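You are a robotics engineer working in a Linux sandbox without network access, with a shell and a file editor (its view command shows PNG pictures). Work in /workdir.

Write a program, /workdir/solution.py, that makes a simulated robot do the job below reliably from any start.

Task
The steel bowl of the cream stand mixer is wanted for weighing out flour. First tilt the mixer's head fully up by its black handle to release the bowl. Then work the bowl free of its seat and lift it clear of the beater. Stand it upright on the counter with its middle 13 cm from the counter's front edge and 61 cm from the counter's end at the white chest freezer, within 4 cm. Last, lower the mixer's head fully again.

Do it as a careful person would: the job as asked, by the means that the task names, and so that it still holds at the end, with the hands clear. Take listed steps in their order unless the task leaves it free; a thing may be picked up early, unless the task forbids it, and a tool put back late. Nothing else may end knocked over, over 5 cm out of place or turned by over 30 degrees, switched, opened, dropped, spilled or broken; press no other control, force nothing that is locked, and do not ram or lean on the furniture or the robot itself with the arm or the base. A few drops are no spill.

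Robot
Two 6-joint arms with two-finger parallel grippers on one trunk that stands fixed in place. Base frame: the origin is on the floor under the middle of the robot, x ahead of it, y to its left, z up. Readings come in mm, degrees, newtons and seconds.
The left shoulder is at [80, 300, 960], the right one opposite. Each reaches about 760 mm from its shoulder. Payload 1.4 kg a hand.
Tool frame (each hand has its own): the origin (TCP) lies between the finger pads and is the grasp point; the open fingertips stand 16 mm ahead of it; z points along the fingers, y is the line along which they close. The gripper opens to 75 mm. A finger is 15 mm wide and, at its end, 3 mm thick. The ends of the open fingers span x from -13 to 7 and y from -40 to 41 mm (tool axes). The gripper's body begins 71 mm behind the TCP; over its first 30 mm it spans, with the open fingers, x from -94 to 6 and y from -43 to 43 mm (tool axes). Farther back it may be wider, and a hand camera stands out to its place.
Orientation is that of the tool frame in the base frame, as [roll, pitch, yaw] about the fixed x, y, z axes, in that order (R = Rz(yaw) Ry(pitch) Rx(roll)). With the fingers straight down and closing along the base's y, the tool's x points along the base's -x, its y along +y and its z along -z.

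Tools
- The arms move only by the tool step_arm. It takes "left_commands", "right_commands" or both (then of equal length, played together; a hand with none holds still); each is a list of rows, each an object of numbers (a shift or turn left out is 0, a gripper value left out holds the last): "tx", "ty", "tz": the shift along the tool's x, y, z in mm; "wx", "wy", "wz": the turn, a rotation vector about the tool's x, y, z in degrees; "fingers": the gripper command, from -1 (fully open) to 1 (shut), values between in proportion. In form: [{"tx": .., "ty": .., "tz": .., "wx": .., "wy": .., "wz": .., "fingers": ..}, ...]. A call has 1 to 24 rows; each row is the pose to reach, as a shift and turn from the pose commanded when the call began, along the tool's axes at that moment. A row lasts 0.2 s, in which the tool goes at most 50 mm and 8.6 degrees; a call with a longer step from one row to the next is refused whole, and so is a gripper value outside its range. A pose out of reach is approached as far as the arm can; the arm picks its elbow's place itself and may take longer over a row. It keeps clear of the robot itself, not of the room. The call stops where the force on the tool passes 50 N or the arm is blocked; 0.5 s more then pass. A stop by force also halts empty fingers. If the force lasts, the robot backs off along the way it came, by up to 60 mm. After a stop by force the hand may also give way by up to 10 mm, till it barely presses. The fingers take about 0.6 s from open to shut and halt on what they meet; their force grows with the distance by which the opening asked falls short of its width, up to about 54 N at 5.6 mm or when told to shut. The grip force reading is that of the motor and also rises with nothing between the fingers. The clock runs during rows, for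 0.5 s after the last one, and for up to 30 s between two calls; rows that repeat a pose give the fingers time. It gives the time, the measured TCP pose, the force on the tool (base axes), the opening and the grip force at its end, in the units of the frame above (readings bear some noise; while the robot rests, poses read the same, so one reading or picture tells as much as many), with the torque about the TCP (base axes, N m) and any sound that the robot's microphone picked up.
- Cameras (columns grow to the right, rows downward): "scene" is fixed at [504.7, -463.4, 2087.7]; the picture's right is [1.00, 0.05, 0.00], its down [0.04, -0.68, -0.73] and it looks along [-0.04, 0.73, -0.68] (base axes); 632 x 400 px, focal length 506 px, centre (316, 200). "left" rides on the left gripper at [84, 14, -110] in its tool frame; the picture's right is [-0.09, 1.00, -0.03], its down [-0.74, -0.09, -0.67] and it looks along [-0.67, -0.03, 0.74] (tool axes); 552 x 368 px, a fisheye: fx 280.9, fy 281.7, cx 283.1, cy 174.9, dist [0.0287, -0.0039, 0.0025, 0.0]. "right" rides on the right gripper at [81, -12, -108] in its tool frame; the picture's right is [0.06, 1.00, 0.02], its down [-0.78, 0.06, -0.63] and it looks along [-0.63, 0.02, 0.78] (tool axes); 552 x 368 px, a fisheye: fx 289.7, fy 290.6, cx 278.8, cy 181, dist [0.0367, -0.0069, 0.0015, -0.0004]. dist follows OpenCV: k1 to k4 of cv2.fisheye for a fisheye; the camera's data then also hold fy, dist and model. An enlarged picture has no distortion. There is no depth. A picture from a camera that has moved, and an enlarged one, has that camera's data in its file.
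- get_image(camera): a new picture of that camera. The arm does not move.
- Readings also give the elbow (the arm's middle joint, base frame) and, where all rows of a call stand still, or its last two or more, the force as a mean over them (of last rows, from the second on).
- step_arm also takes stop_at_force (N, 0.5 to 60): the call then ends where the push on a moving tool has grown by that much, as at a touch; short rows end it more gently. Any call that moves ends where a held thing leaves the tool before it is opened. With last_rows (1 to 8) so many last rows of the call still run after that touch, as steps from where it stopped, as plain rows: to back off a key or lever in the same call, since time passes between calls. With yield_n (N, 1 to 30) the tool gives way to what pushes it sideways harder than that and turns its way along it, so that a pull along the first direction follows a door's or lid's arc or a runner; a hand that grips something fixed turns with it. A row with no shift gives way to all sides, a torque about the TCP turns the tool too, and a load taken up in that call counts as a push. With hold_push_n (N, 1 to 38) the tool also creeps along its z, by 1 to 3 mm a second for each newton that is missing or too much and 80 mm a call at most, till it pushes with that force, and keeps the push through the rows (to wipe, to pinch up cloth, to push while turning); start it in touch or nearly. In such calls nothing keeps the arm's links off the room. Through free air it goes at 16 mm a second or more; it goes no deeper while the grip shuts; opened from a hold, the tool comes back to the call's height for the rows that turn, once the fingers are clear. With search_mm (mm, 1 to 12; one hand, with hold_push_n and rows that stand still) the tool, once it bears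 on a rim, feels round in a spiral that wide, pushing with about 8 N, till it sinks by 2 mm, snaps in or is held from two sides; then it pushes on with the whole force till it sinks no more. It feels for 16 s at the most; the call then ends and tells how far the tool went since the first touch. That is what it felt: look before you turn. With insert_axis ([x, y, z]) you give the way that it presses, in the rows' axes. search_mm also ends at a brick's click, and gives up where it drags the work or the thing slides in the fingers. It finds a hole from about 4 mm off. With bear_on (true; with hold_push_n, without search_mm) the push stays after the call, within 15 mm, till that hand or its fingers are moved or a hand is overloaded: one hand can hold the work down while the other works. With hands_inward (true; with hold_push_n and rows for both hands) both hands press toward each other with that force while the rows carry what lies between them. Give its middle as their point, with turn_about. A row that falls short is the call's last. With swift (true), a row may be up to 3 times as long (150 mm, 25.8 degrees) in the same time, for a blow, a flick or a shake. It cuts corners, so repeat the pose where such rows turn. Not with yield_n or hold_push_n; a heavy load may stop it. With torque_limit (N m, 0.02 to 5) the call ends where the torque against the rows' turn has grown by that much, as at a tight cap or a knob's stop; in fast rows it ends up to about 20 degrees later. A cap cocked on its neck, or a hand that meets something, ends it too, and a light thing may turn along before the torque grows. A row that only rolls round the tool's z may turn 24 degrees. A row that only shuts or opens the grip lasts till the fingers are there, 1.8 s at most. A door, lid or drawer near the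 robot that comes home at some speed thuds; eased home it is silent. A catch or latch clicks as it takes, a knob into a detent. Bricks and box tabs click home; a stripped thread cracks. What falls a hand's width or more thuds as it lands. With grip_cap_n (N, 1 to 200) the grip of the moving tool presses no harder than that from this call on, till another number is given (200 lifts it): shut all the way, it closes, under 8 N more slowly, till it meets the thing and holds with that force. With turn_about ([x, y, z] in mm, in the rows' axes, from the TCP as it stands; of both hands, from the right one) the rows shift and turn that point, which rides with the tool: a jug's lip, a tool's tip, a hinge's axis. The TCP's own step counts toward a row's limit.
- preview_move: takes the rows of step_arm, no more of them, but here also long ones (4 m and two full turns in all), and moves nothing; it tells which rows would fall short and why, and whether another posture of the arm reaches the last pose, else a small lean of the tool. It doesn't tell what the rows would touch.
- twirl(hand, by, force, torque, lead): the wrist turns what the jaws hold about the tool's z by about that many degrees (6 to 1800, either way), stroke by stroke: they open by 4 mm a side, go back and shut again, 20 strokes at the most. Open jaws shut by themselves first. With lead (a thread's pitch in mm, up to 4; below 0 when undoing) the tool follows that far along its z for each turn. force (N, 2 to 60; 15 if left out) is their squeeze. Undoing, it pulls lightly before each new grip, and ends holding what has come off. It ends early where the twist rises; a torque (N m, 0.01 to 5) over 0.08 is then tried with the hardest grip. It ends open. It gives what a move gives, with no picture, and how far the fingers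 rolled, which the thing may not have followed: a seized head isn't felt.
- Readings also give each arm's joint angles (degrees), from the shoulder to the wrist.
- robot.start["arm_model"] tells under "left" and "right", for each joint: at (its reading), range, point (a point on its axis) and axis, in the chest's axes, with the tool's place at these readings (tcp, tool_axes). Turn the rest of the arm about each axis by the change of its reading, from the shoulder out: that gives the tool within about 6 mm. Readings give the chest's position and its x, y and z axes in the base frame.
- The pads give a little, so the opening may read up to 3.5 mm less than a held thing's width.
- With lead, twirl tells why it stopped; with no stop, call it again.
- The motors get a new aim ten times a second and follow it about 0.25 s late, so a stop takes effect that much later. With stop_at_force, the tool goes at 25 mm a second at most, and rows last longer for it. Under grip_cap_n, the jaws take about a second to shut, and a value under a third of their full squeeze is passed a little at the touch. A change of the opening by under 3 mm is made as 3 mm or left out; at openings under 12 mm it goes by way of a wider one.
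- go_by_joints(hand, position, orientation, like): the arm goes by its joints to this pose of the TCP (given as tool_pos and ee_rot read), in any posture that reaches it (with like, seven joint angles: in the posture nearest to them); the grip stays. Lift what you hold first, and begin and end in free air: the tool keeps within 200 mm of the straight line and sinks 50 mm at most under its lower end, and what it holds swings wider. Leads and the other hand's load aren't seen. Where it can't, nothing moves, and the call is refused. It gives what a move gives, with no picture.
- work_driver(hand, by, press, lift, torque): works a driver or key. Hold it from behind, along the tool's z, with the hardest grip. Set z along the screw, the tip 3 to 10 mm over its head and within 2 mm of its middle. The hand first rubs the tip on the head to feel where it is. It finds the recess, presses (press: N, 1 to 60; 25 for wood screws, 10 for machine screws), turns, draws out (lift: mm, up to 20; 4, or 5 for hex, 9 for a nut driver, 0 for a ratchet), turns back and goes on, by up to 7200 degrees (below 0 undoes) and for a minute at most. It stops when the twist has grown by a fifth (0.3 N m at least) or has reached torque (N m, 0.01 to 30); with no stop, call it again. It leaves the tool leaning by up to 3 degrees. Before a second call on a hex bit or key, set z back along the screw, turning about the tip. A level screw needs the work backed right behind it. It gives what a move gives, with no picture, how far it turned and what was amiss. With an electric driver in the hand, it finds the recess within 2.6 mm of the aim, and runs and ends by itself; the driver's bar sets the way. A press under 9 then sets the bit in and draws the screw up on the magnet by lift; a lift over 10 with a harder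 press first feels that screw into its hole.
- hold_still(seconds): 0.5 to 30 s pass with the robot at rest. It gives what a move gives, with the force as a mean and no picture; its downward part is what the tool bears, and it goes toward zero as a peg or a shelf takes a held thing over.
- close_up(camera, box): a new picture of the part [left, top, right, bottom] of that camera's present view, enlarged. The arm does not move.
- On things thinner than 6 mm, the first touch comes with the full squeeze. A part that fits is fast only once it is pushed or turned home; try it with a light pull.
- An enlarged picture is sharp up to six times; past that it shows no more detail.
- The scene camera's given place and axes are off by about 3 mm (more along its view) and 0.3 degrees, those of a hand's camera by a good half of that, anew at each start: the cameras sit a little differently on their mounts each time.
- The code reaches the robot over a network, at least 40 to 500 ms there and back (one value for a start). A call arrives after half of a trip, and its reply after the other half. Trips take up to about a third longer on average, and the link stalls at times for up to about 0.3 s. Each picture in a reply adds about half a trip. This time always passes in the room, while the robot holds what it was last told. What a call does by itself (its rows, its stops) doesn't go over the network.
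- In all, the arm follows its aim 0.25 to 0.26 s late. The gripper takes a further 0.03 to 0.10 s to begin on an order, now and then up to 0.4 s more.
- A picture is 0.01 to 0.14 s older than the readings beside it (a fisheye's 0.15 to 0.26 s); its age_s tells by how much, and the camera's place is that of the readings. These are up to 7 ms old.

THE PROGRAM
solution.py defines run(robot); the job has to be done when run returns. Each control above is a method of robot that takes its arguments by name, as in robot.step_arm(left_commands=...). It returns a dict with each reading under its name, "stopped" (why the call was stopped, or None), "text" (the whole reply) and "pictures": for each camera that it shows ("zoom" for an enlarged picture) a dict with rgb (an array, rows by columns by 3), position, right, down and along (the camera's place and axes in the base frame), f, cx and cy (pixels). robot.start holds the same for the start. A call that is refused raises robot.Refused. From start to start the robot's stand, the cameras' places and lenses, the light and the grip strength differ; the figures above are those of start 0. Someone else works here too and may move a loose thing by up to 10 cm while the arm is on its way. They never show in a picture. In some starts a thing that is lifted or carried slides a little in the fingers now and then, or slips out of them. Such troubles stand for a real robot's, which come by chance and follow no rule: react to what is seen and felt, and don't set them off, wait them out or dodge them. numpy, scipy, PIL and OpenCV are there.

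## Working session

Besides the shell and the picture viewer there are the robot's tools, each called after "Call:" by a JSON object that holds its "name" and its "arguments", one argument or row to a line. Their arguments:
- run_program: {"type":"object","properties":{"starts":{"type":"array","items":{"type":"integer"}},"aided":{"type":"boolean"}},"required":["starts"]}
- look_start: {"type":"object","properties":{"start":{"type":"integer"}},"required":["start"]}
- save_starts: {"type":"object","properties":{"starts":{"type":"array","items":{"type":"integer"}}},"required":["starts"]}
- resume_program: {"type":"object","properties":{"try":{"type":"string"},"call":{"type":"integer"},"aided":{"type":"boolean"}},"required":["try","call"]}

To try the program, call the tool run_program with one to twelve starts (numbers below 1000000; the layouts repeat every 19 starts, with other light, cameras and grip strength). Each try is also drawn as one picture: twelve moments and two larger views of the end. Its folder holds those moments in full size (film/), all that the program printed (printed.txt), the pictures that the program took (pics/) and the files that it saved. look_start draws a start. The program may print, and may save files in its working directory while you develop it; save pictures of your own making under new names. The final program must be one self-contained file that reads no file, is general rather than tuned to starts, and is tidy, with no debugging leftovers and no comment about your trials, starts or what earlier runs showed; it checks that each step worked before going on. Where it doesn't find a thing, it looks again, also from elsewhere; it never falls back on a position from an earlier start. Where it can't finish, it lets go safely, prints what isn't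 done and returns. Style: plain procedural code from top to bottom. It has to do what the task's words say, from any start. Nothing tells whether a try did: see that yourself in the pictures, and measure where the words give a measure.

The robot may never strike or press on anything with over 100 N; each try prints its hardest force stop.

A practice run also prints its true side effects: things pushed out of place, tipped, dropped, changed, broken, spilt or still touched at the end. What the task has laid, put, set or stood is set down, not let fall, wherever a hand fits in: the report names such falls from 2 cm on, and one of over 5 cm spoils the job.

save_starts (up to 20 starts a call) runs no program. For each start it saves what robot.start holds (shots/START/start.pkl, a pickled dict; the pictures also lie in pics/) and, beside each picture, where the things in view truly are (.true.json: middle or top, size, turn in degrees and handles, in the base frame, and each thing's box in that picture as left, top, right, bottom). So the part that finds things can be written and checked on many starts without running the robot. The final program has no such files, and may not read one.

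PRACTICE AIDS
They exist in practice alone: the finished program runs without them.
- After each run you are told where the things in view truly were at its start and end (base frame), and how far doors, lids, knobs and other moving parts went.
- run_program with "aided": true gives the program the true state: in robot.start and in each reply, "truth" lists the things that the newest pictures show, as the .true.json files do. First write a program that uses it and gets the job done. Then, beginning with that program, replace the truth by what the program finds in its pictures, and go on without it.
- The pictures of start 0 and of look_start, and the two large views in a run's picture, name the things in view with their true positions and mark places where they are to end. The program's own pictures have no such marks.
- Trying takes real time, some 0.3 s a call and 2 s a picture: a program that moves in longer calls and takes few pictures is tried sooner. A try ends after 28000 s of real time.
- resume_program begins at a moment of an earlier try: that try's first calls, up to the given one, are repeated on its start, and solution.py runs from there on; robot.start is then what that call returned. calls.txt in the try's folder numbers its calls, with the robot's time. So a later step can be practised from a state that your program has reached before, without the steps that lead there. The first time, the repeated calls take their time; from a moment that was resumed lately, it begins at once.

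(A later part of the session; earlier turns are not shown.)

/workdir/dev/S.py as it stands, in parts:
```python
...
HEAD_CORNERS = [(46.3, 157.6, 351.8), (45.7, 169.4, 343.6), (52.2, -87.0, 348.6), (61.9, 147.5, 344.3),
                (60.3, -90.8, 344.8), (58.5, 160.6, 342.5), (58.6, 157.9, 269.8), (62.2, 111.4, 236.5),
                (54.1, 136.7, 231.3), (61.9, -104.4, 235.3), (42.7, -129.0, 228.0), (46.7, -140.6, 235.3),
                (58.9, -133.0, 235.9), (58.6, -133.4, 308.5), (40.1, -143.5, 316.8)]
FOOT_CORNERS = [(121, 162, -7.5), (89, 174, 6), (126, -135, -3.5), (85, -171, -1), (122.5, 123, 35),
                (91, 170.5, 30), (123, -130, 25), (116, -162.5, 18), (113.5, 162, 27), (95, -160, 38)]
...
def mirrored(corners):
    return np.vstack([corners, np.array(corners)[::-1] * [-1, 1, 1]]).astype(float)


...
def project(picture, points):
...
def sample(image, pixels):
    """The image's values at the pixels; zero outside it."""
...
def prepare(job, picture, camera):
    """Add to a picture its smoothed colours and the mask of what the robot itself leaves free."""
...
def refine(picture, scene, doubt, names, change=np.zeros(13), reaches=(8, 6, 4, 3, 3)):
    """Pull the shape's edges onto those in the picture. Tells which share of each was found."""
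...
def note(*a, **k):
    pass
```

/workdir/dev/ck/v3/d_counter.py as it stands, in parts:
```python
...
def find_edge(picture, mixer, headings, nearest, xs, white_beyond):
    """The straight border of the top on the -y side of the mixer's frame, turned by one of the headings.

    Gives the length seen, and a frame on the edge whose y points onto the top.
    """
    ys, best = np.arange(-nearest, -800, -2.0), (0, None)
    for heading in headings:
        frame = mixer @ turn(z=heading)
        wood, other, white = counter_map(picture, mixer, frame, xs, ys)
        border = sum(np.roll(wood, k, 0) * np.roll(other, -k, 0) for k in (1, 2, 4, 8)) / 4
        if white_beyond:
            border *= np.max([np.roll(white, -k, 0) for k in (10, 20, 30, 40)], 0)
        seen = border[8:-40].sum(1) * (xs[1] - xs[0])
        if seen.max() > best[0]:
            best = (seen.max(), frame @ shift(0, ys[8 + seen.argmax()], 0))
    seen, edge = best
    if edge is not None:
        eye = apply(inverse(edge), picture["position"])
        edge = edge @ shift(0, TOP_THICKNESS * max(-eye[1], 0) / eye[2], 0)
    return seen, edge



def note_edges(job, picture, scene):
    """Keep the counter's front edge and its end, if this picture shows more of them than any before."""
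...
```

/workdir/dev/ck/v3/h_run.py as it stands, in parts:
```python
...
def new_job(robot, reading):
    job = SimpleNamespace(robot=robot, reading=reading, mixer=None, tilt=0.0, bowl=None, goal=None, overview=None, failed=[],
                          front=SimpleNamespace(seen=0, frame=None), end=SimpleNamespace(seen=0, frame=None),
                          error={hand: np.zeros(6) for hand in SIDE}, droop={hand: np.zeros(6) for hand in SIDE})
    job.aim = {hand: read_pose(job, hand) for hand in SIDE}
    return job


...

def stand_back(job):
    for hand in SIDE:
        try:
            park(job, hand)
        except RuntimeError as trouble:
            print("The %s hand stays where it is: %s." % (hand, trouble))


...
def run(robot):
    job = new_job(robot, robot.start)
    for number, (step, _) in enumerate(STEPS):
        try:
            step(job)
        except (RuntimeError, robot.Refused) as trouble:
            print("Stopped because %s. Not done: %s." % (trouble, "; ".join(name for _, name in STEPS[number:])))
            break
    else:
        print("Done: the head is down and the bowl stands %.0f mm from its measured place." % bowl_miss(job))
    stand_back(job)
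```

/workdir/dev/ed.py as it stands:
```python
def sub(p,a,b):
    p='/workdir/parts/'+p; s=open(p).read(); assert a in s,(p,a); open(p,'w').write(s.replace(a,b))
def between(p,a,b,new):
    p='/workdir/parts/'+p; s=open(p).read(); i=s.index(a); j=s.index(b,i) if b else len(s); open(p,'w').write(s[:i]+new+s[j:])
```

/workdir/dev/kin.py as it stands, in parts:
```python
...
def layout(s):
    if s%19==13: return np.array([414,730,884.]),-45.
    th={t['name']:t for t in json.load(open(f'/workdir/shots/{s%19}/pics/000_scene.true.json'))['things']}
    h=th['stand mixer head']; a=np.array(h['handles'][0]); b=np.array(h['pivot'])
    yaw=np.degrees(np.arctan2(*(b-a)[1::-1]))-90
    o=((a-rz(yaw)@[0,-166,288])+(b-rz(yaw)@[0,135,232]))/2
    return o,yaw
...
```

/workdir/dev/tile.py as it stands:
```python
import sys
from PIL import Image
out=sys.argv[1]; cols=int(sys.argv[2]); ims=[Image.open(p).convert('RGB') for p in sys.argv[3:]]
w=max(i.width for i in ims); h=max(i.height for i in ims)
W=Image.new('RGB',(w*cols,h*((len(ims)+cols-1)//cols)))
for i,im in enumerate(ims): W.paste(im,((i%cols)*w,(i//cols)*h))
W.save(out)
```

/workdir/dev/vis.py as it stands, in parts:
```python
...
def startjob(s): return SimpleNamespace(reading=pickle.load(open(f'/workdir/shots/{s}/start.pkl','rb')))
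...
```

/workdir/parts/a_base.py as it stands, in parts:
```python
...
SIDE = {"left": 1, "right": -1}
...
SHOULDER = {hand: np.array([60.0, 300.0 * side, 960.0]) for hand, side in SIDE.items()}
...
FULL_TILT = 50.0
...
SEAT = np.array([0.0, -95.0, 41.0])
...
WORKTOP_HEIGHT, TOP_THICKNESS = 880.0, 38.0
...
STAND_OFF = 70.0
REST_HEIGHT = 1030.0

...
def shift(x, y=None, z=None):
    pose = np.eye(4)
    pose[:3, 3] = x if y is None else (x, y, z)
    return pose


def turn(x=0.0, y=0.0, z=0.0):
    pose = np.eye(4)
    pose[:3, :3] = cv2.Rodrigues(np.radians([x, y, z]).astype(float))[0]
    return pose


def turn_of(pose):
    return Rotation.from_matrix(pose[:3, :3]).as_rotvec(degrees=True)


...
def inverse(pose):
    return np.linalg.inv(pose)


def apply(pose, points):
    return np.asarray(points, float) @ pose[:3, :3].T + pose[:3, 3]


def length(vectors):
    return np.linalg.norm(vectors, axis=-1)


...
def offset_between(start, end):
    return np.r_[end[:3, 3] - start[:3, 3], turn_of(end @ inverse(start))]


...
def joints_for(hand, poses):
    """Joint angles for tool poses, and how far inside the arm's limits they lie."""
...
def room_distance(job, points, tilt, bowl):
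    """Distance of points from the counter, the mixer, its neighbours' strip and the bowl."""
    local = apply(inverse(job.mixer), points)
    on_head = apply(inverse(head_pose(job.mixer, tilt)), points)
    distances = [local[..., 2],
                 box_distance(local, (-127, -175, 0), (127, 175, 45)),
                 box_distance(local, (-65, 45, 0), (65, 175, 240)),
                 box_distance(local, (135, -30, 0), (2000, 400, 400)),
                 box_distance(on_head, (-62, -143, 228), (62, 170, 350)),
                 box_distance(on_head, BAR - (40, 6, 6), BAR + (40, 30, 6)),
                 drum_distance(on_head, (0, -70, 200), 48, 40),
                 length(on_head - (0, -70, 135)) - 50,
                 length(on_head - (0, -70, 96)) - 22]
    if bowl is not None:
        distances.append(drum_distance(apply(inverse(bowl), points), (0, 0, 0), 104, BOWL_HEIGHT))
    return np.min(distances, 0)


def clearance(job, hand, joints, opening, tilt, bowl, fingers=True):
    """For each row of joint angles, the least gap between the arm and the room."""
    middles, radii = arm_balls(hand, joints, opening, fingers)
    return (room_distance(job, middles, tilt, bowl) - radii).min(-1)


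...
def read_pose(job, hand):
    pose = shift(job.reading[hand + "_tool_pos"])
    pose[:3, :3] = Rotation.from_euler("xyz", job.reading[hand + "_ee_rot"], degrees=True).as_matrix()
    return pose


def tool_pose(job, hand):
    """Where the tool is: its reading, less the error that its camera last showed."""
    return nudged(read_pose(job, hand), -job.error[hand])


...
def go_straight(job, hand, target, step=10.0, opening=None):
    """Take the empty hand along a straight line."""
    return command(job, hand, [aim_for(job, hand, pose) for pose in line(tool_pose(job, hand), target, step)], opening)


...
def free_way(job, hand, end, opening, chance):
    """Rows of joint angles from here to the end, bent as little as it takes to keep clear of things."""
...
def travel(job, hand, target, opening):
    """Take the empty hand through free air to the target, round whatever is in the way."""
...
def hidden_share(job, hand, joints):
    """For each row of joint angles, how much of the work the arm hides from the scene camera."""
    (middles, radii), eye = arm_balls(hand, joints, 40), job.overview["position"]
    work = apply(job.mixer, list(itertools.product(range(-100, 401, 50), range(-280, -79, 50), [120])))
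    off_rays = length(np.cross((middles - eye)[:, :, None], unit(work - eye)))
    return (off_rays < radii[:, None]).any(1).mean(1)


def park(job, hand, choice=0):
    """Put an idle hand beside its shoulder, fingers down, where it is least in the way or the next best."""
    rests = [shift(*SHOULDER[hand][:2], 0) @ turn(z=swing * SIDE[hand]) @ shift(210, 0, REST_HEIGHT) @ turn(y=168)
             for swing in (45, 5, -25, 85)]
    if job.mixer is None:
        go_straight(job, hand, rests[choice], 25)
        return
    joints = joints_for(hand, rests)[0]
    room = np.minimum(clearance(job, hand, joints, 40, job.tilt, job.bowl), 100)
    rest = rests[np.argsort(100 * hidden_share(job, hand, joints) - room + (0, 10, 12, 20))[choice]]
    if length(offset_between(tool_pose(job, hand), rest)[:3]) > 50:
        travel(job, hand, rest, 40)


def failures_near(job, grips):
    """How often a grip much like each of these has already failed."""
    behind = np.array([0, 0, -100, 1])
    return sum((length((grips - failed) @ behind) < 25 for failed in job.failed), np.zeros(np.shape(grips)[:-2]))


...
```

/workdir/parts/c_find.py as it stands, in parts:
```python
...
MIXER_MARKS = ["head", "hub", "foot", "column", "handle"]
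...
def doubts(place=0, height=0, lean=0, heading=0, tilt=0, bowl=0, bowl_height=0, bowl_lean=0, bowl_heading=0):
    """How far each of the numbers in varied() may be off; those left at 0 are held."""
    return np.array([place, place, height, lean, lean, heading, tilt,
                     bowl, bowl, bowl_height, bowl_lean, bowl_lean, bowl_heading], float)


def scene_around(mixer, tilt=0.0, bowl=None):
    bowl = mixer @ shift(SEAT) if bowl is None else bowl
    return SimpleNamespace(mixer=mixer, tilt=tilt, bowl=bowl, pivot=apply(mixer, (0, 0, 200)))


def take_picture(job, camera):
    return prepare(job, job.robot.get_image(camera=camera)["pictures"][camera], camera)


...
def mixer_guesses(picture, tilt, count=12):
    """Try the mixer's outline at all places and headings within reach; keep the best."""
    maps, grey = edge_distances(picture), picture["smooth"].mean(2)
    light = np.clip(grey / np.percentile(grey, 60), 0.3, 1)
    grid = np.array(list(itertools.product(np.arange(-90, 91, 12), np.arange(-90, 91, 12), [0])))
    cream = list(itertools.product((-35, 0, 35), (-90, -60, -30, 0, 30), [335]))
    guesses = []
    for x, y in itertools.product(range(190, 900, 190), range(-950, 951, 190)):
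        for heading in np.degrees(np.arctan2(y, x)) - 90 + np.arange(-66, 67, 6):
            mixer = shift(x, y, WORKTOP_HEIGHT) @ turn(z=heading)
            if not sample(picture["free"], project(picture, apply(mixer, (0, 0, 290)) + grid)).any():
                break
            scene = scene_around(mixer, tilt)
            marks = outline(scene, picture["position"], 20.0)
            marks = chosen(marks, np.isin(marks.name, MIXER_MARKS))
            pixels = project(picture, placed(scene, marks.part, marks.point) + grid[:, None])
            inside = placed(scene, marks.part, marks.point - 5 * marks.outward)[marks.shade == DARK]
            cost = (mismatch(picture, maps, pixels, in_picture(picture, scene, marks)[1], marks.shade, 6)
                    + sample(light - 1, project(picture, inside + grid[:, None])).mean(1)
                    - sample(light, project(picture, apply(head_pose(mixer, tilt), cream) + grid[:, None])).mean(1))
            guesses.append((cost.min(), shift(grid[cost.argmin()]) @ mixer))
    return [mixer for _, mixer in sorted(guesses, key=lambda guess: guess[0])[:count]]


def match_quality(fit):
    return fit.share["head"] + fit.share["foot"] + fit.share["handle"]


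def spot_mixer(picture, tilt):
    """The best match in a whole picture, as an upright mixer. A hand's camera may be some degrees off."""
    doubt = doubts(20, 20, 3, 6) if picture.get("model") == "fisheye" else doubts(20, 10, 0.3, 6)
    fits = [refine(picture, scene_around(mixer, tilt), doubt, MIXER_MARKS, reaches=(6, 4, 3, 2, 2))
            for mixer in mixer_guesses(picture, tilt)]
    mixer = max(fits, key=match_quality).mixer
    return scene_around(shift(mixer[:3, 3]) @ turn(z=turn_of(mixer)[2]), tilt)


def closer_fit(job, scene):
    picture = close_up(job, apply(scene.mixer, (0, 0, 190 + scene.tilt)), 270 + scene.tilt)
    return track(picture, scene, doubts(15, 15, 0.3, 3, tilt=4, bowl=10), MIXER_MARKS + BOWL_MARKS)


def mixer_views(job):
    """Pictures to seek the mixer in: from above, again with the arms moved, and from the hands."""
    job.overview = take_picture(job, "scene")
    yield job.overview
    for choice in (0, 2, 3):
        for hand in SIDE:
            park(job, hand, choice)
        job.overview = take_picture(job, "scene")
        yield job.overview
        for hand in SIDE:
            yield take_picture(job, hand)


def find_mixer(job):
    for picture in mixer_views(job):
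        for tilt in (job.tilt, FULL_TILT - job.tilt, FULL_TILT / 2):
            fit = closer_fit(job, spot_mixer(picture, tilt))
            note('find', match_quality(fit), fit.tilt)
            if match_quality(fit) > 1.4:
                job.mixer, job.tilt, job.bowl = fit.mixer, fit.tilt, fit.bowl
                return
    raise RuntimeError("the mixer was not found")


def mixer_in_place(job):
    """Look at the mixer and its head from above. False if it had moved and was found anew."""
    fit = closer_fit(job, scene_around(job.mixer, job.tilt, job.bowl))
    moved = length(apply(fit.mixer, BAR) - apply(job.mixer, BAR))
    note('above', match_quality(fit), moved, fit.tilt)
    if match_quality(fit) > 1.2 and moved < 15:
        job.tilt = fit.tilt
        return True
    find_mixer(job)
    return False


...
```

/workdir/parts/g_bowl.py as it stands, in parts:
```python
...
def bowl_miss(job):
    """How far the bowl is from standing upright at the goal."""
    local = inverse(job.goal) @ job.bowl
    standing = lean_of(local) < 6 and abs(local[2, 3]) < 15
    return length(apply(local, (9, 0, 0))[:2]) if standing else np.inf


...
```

```bash
cd /workdir/dev && cat > t40.py <<'E'
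from vis import *
jobs=[]
for s in range(19):
    job=startjob(s); o,yaw=kin.layout(s); job.mixer=shift(o)@turn(z=yaw); job.tilt=0; job.bowl=job.mixer@shift(SEAT)
    job.pic={h:prepare(job,job.reading['pictures'][h],h) for h in SIDE}
    job.tool={h:read_pose(job,h) for h in SIDE}
    jobs.append(job)
print([ (int(j.mixer[0,3]),int(j.mixer[1,3]),int(turn_of(j.mixer)[2])) for j in jobs])
pts=np.vstack([mirrored(HEAD_CORNERS),mirrored(FOOT_CORNERS)])
res=[]
for r,h,p,roll in itertools.product((120,170,220,270),(1150,1250,1350,1450),(0,15,30,45,60),(-110,-80,-40,0,40,80,110)):
    def pose(hand,swing): return shift(*SHOULDER[hand][:2],0)@turn(z=swing*SIDE[hand])@shift(r,0,h)@turn(y=90+p)@turn(z=roll*SIDE[hand])
    if joints_for('left',pose('left',5))[1]<4: continue
    best=[];cl=[]
    for j in jobs:
        v=[]
        for hand in SIDE:
            for sw in (45,5,-25,85):
                T=pose(hand,sw)
                P=apply(j.tool[hand]@inverse(T)@j.mixer,pts)
                v.append(sample(j.pic[hand]['free'],project(j.pic[hand],P)).mean())
                cl.append(clearance(j,hand,joints_for(hand,T)[0],75,0,j.bowl)[0])
        best.append(max(v))
    res.append((np.mean(best),min(best),min(cl),r,h,p,roll))
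for x in sorted(res)[::-1][:14]: print(np.round(x,2).tolist())
E
python t40.py
```

```text
[(598, 554, -47), (629, 175, -89), (660, 379, -51), (671, -241, -93), (602, 553, -41), (642, 156, -90), (642, 121, -93), (647, 439, -91), (651, 135, -83), (626, 100, -87), (624, -510, -132), (611, -503, -131), (615, 179, -91), (414, 730, -45), (362, 726, -45), (542, 649, -45), (597, -536, -132), (616, 485, -45), (641, -117, -96)]
[0.93, 0.72, 58.23, 270.0, 1150.0, 0.0, -80.0]
[0.92, 0.65, 92.43, 220.0, 1150.0, 30.0, -110.0]
[0.91, 0.74, 122.29, 220.0, 1250.0, 30.0, 0.0]
[0.91, 0.6, 101.98, 220.0, 1250.0, 15.0, 80.0]
[0.9, 0.7, 101.98, 220.0, 1250.0, 15.0, -80.0]
[0.9, 0.76, 105.18, 220.0, 1150.0, 30.0, 0.0]
[0.9, 0.6, 86.72, 220.0, 1150.0, 45.0, -110.0]
[0.9, 0.76, 130.7, 270.0, 1350.0, 15.0, 40.0]
[0.9, 0.6, 103.06, 220.0, 1150.0, 45.0, 110.0]
[0.89, 0.68, 122.84, 220.0, 1350.0, 15.0, -80.0]
[0.89, 0.65, 121.55, 220.0, 1250.0, 30.0, 40.0]
[0.89, 0.64, 79.44, 270.0, 1250.0, 15.0, -80.0]
[0.89, 0.7, 83.24, 270.0, 1250.0, 30.0, 0.0]
[0.89, 0.76, 58.23, 270.0, 1150.0, 30.0, 0.0]
```

```bash
cd /workdir/dev && cat > e.py <<'E'
from ed import *
between('a_base.py','def park(job','def failures_near','''def beside_shoulder(hand, swing, height, pitch):
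    return shift(*SHOULDER[hand][:2], height) @ turn(z=swing * SIDE[hand]) @ shift(210, 0, 0) @ turn(y=90 + pitch)


def park(job, hand, choice=0):
    """Put an idle hand beside its shoulder, fingers down, where it is least in the way or the next best."""
    rests = [beside_shoulder(hand, swing, REST_HEIGHT, 78) for swing in (45, 5, -25, 85)]
    joints = joints_for(hand, rests)[0]
    room = np.minimum(clearance(job, hand, joints, 40, job.tilt, job.bowl), 100)
    rest = rests[np.argsort(100 * hidden_share(job, hand, joints) - room + (0, 10, 12, 20))[choice]]
    if length(offset_between(tool_pose(job, hand), rest)[:3]) > 50:
        travel(job, hand, rest, 40)


''')
sub('a_base.py','''    local = apply(inverse(job.mixer), points)
    on_head''','''    if job.mixer is None:
        return points[..., 2] - WORKTOP_HEIGHT
    local = apply(inverse(job.mixer), points)
    on_head''')
between('c_find.py','def spot_mixer','def closer_fit','''def spot_mixer(picture, tilt):
    """The best matches in a whole picture, each stood upright. A hand's camera may be some degrees off."""
    doubt = doubts(20, 20, 3, 6) if picture.get("model") == "fisheye" else doubts(20, 10, 0.3, 6)
    fits = [refine(picture, scene_around(mixer, tilt), doubt, MIXER_MARKS, reaches=(6, 4, 3, 2, 2))
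            for mixer in mixer_guesses(picture, tilt)]
    return [scene_around(shift(fit.mixer[:3, 3]) @ turn(z=turn_of(fit.mixer)[2]), tilt)
            for fit in sorted(fits, key=match_quality, reverse=True)[:2]]


''')
between('c_find.py','def mixer_views','def mixer_in_place','''def mixer_views(job):
    """Pictures to seek the mixer in: from above, then also from the raised hands as they turn."""
    job.overview = take_picture(job, "scene")
    yield job.overview
    for swing in (45, 5, -25):
        for hand in SIDE:
            travel(job, hand, beside_shoulder(hand, swing, LOOKOUT_HEIGHT, 30), 75)
        job.overview = take_picture(job, "scene")
        yield job.overview
        for hand in SIDE:
            yield take_picture(job, hand)


def find_mixer(job):
    for picture in mixer_views(job):
        for tilt in (job.tilt, FULL_TILT - job.tilt, FULL_TILT / 2):
            for scene in spot_mixer(picture, tilt):
                fit = closer_fit(job, scene)
                note('find', match_quality(fit), fit.tilt)
                if match_quality(fit) > 1.4:
                    job.mixer, job.tilt, job.bowl = fit.mixer, fit.tilt, fit.bowl
                    return
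    raise RuntimeError("the mixer was not found")


''')
sub('a_base.py','REST_HEIGHT = 1030.0','REST_HEIGHT, LOOKOUT_HEIGHT = 1030.0, 1250.0')
sub('c_find.py','''            if not sample(picture["free"], project(picture, apply(mixer, (0, 0, 290)) + grid)).any():
                break
''','''            heads = apply(mixer, (0, 0, 290)) + grid
            if length(heads.mean(0) - picture["position"]) < 280 or not sample(picture["free"], project(picture, heads)).any():
                break
''')
sub('h_run.py','''    stand_back(job)
''' if False else '''measured place." % bowl_miss(job))
    stand_back(job)''','''measured place." % bowl_miss(job))
    if job.mixer is not None:
        stand_back(job)''')
E
python e.py; cat > ../parts/x_views.py <<'E'


def run(robot):
    job = new_job(robot, robot.start)
    for hand in SIDE:
        here = read_pose(job, hand)
        go_straight(job, hand, shift(0, 0, max(REST_HEIGHT - 20 - here[2, 3], 0)) @ here, 25)
    out = []
    for picture in mixer_views(job):
        out.append('%.1f' % max([match_quality(closer_fit(job, s)) for s in spot_mixer(picture, 0)], default=-1))
    print(*out)
E
cat > t41.py <<'E'
from vis import *
for s in range(19):
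    st=startjob(s).reading; job=new_job(None,st); o,yaw=kin.layout(s); M=shift(o)@turn(z=yaw)
    out=[]
    for hand in SIDE:
        T=read_pose(job,hand); T[2,3]=max(T[2,3],1010); st[hand+'_joint angles']=np.insert(joints_for(hand,T)[0],2,0)
    for sw in (45,5,-25):
        for hand in SIDE:
            job.mixer=None
            end,m=joints_for(hand,beside_shoulder(hand,sw,1250,30))
            w=free_way(job,hand,end,75,np.random.default_rng(0))
            job.mixer=M
            out.append(None if w is None else int(clearance(job,hand,w,75,0,M@shift(SEAT)).min()))
            st[hand+'_joint angles']=np.insert(end,2,0)
    print(s,out,int(m))
E
python t41.py; ./build.sh dev parts/x_views.py
```

```text
0 [74, 109, 128, 128, 128, 128] 12
1 [106, 113, 131, 131, 131, 131] 12
2 [66, 116, 135, 135, 135, 135] 12
3 [108, 40, 127, 127, 127, 127] 12
4 [76, 102, 121, 121, 121, 121] 12
5 [70, 114, 132, 132, 132, 132] 12
6 [87, 131, 131, 131, 131, 131] 12
7 [70, 121, 121, 121, 121, 121] 12
8 [58, 115, 133, 133, 133, 133] 12
9 [39, 122, 140, 140, 140, 140] 12
10 [102, 72, 122, 122, 122, 122] 12
11 [102, 79, 121, 121, 121, 121] 12
12 [37, 133, 133, 133, 133, 133] 12
13 [108, 107, 126, 126, 126, 126] 12
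14 [103, 103, 122, 122, 122, 122] 12
15 [102, 104, 123, 123, 123, 123] 12
16 [102, 61, 121, 121, 121, 121] 12
17 [79, 107, 126, 126, 126, 126] 12
18 [133, 133, 133, 133, 133, 133] 12
1386 solution.py
```

Call:
{"name": "run_program", "arguments": {
  "starts": [42,48,52,47],
  "aided": true
}}

```text
start 42: the program ran to its end; ended at 75 s after 38 calls; force stops 0; side effects: none; picture: runs/021_start42/film.png
truly, at the start (base frame, mm): stand mixer head middle [610.0, 562.0, 1174.0], turned to -0.0 degrees (shut 0.0, open 50.0); mixer bowl middle [548.0, 453.0, 1004.0], turned -43.0 degrees; pantry counter top [806.0, 76.0, 889.0], turned -42.0 degrees; flour drawer middle [478.0, 462.0, 753.0], slid to 58.5 (shut 0.0, open 407.0); stand mixer beater middle [556.0, 501.0, 1020.0], turned to 0.0 degrees (shut 0.0, open 180.0); stand mixer middle [603.0, 554.0, 1001.0], turned -42.0 degrees
truly, at the end (base frame, mm): stand mixer head middle [610.0, 562.0, 1174.0], turned to -0.0 degrees (shut 0.0, open 50.0); mixer bowl middle [548.0, 453.0, 1004.0], turned -43.0 degrees; pantry counter top [806.0, 76.0, 889.0], turned -42.0 degrees
truly, parts that move: stand mixer head turns from 0 (shut) to 50 (open) degrees: -0 at the start, -0 to -0 on the way, -0 at the end; flour drawer slides from 0 (shut) to 407 (open) mm: 58.5 at the start, 58.5 to 58.5 on the way, 58.5 at the end; stand mixer beater turns from 0 (shut) to 180 (open) degrees: 0 at the start, 0 to 0 on the way, 0 at the end; blender speed dial turns from 0 (shut) to 120 (open) degrees: 0 at the start, 0 to 0 on the way, 0 at the end
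2.0 2.1 0.8 0.0 2.0 2.1 0.5 2.1 0.5 0.8

start 48: the program ran to its end; ended at 72 s after 38 calls; force stops 0; side effects: none; picture: runs/021_start48/film.png
truly, at the start (base frame, mm): stand mixer head middle [633.0, -518.0, 1174.0], turned to -0.0 degrees (shut 0.0, open 50.0); mixer bowl middle [538.0, -463.0, 1004.0], turned -135.0 degrees; flour drawer middle [519.0, -371.0, 752.0], slid to 79.9 (shut 0.0, open 407.0); stand mixer beater middle [573.0, -464.0, 1020.0], turned to 0.0 degrees (shut 0.0, open 180.0); blender speed dial middle [452.0, -651.0, 973.0], turned to 0.0 degrees (shut 0.0, open 120.0); stand mixer middle [625.0, -511.0, 1000.0], turned -132.0 degrees
truly, at the end (base frame, mm): stand mixer head middle [633.0, -518.0, 1174.0], turned to -0.0 degrees (shut 0.0, open 50.0); mixer bowl middle [538.0, -463.0, 1004.0], turned -135.0 degrees; pantry counter top [145.0, -709.0, 888.0], turned -132.0 degrees
truly, parts that move: stand mixer head turns from 0 (shut) to 50 (open) degrees: -0 at the start, -0 to -0 on the way, -0 at the end; flour drawer slides from 0 (shut) to 407 (open) mm: 79.9 at the start, 79.9 to 79.9 on the way, 79.9 at the end; stand mixer beater turns from 0 (shut) to 180 (open) degrees: 0 at the start, 0 to 0 on the way, 0 at the end; blender speed dial turns from 0 (shut) to 120 (open) degrees: 0 at the start, 0 to 0 on the way, 0 at the end
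2.1 2.0 0.0 0.7 2.1 0.0 0.7 2.1 0.6 0.4

start 52: the program ran to its end; ended at 59 s after 39 calls; force stops 0; side effects: none; picture: runs/021_start52/film.png
truly, at the start (base frame, mm): stand mixer head middle [370.0, 734.0, 1174.0], turned to -0.0 degrees (shut 0.0, open 50.0); mixer bowl middle [306.0, 645.0, 1004.0], turned -42.0 degrees; pantry counter top [533.0, 236.0, 888.0], turned -46.0 degrees; blender speed dial middle [493.0, 546.0, 973.0], turned to 0.0 degrees (shut 0.0, open 120.0); first twine drawer middle [631.0, 311.0, 728.0], slid to 0.0 (shut 0.0, open 407.0); sponge middle [701.0, 433.0, 904.0]
truly, at the end (base frame, mm): stand mixer head middle [370.0, 734.0, 1174.0], turned to -0.0 degrees (shut 0.0, open 50.0); mixer bowl middle [306.0, 645.0, 1004.0], turned -42.0 degrees; pantry counter top [533.0, 236.0, 888.0], turned -46.0 degrees
truly, parts that move: stand mixer head turns from 0 (shut) to 50 (open) degrees: -0 at the start, -0 to -0 on the way, -0 at the end; blender speed dial turns from 0 (shut) to 120 (open) degrees: 0 at the start, 0 to 0 on the way, 0 at the end; first twine drawer slides from 0 (shut) to 407 (open) mm: 0 at the start, 0 to 0 on the way, 0 at the end; stand mixer beater turns from 0 (shut) to 180 (open) degrees: 0 at the start, 0 to 0 on the way, 0 at the end; stand mixer speed dial turns from 0 (shut) to 120 (open) degrees: 0 at the start, 0 to 0 on the way, 0 at the end
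1.9 1.9 0.3 0.0 2.1 0.2 0.5 1.9 0.6 0.2

start 47: the program ran to its end; ended at 69 s after 38 calls; force stops 0; side effects: none; picture: runs/021_start47/film.png
truly, at the start (base frame, mm): stand mixer head middle [637.0, 102.0, 1156.0], turned to -0.0 degrees (shut 0.0, open 50.0); mixer bowl middle [534.0, 72.0, 986.0], turned -85.0 degrees; flour drawer middle [532.0, 129.0, 734.0], slid to 0.0 (shut 0.0, open 407.0); stand mixer beater middle [557.0, 98.0, 1001.0], turned to 0.0 degrees (shut 0.0, open 180.0); first twine drawer middle [548.0, -388.0, 710.0], slid to 0.0 (shut 0.0, open 407.0); sponge middle [644.0, -339.0, 886.0]; stand mixer middle [626.0, 101.0, 982.0], turned -88.0 degrees; blender speed dial middle [603.0, -120.0, 955.0], turned to 0.0 degrees (shut 0.0, open 120.0); blender middle [695.0, -116.0, 945.0], turned -88.0 degrees; second twine drawer middle [548.0, -388.0, 528.0], slid to 0.0 (shut 0.0, open 407.0)
truly, at the end (base frame, mm): stand mixer head middle [637.0, 102.0, 1156.0], turned to -0.0 degrees (shut 0.0, open 50.0); mixer bowl middle [534.0, 72.0, 986.0], turned -85.0 degrees; pantry counter top [426.0, -377.0, 870.0], turned -88.0 degrees; stand mixer beater middle [557.0, 98.0, 1001.0], turned to 0.0 degrees (shut 0.0, open 180.0)
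truly, parts that move: stand mixer head turns from 0 (shut) to 50 (open) degrees: -0 at the start, -0 to -0 on the way, -0 at the end; flour drawer slides from 0 (shut) to 407 (open) mm: 0 at the start, 0 to 0 on the way, 0 at the end; stand mixer beater turns from 0 (shut) to 180 (open) degrees: 0 at the start, 0 to 0 on the way, 0 at the end; first twine drawer slides from 0 (shut) to 407 (open) mm: 0 at the start, 0 to 0 on the way, 0 at the end; blender speed dial turns from 0 (shut) to 120 (open) degrees: 0 at the start, 0 to 0 on the way, 0 at the end; second twine drawer slides from 0 (shut) to 407 (open) mm: 0 at the start, 0 to 0 on the way, 0 at the end; blender drive turns from 0 (shut) to 180 (open) degrees: -0 at the start, -0 to -0 on the way, -0 at the end; stand mixer speed dial turns from 0 (shut) to 120 (open) degrees: 0 at the start, 0 to 0 on the way, 0 at the end
2.5 2.5 0.0 0.8 2.5 2.5 2.5 2.6 0.7 2.0
```

```bash
cd /workdir && python dev/tile.py dev/t.png 3 $(ls runs/021_start48/pics/0*_{left,right}.png runs/021_start52/pics/0*_left.png | grep -v 000_) && python -c "
from PIL import Image
i=Image.open('dev/t.png'); i.resize((i.width*2//3,i.height*2//3)).save('dev/t.png')"; ls runs/021_start48/pics/0*_{left,right}.png runs/021_start52/pics/0*_left.png | grep -v 000_
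```

```text
runs/021_start48/pics/012_left.png
runs/021_start48/pics/016_right.png
runs/021_start48/pics/025_left.png
runs/021_start48/pics/029_right.png
runs/021_start48/pics/040_left.png
runs/021_start48/pics/044_right.png
runs/021_start52/pics/014_left.png
runs/021_start52/pics/027_left.png
runs/021_start52/pics/040_left.png
```

View /workdir/dev/t.png

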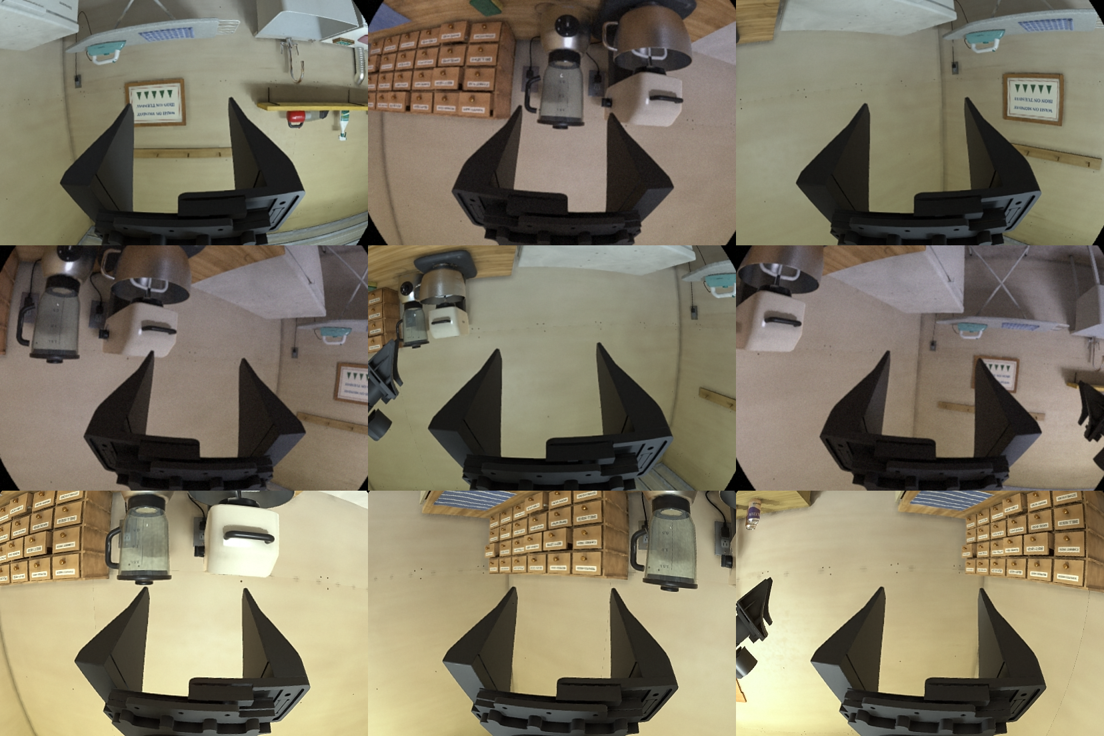

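```bash
cd /workdir/dev && python - <<'E'
from vis import *
for h in (1170,1200,1230,1250):
    print(h,[int(joints_for('left',beside_shoulder('left',5,h,p))[1]) for p in (30,35,40,45)])
E
sed -i 's/1250,30/1200,40/' t41.py; python t41.py | awk '{printf "%s; ", $0}'
```

```text
1170 [17, 22, 17, 11]
1200 [17, 16, 10, 4]
1230 [17, 10, 3, -3]
1250 [12, 5, -1, -9]
0 [75, 109, 129, 129, 129, 129] 10; 1 [106, 113, 132, 132, 132, 132] 10; 2 [65, 116, 136, 136, 136, 136] 10; 3 [108, 40, 128, 128, 128, 128] 10; 4 [78, 102, 122, 122, 122, 122] 10; 5 [70, 114, 133, 133, 133, 133] 10; 6 [87, 132, 132, 132, 132, 132] 10; 7 [68, 122, 122, 122, 122, 122] 10; 8 [58, 115, 134, 134, 134, 134] 10; 9 [39, 122, 141, 141, 141, 141] 10; 10 [102, 72, 123, 123, 123, 123] 10; 11 [102, 80, 122, 122, 122, 122] 10; 12 [37, 134, 134, 134, 134, 134] 10; 13 [102, 107, 127, 127, 127, 127] 10; 14 [102, 103, 115, 123, 123, 123] 10; 15 [103, 104, 124, 124, 124, 124] 10; 16 [102, 62, 122, 122, 122, 122] 10; 17 [80, 107, 127, 127, 127, 127] 10; 18 [134, 134, 134, 134, 134, 134] 10; 
```

```bash
cd /workdir/dev && python - <<'E'
from ed import *
sub('a_base.py','1030.0, 1250.0','1030.0, 1200.0')
sub('c_find.py','LOOKOUT_HEIGHT, 30)','LOOKOUT_HEIGHT, 40)')
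sub('d_counter.py','''    return seen, edge



''','''    return seen, edge


''')
E
./build.sh dev; mkdir -p ck/v4; cp ../parts/*.py ck/v4/
```

```text
1374 solution.py
```

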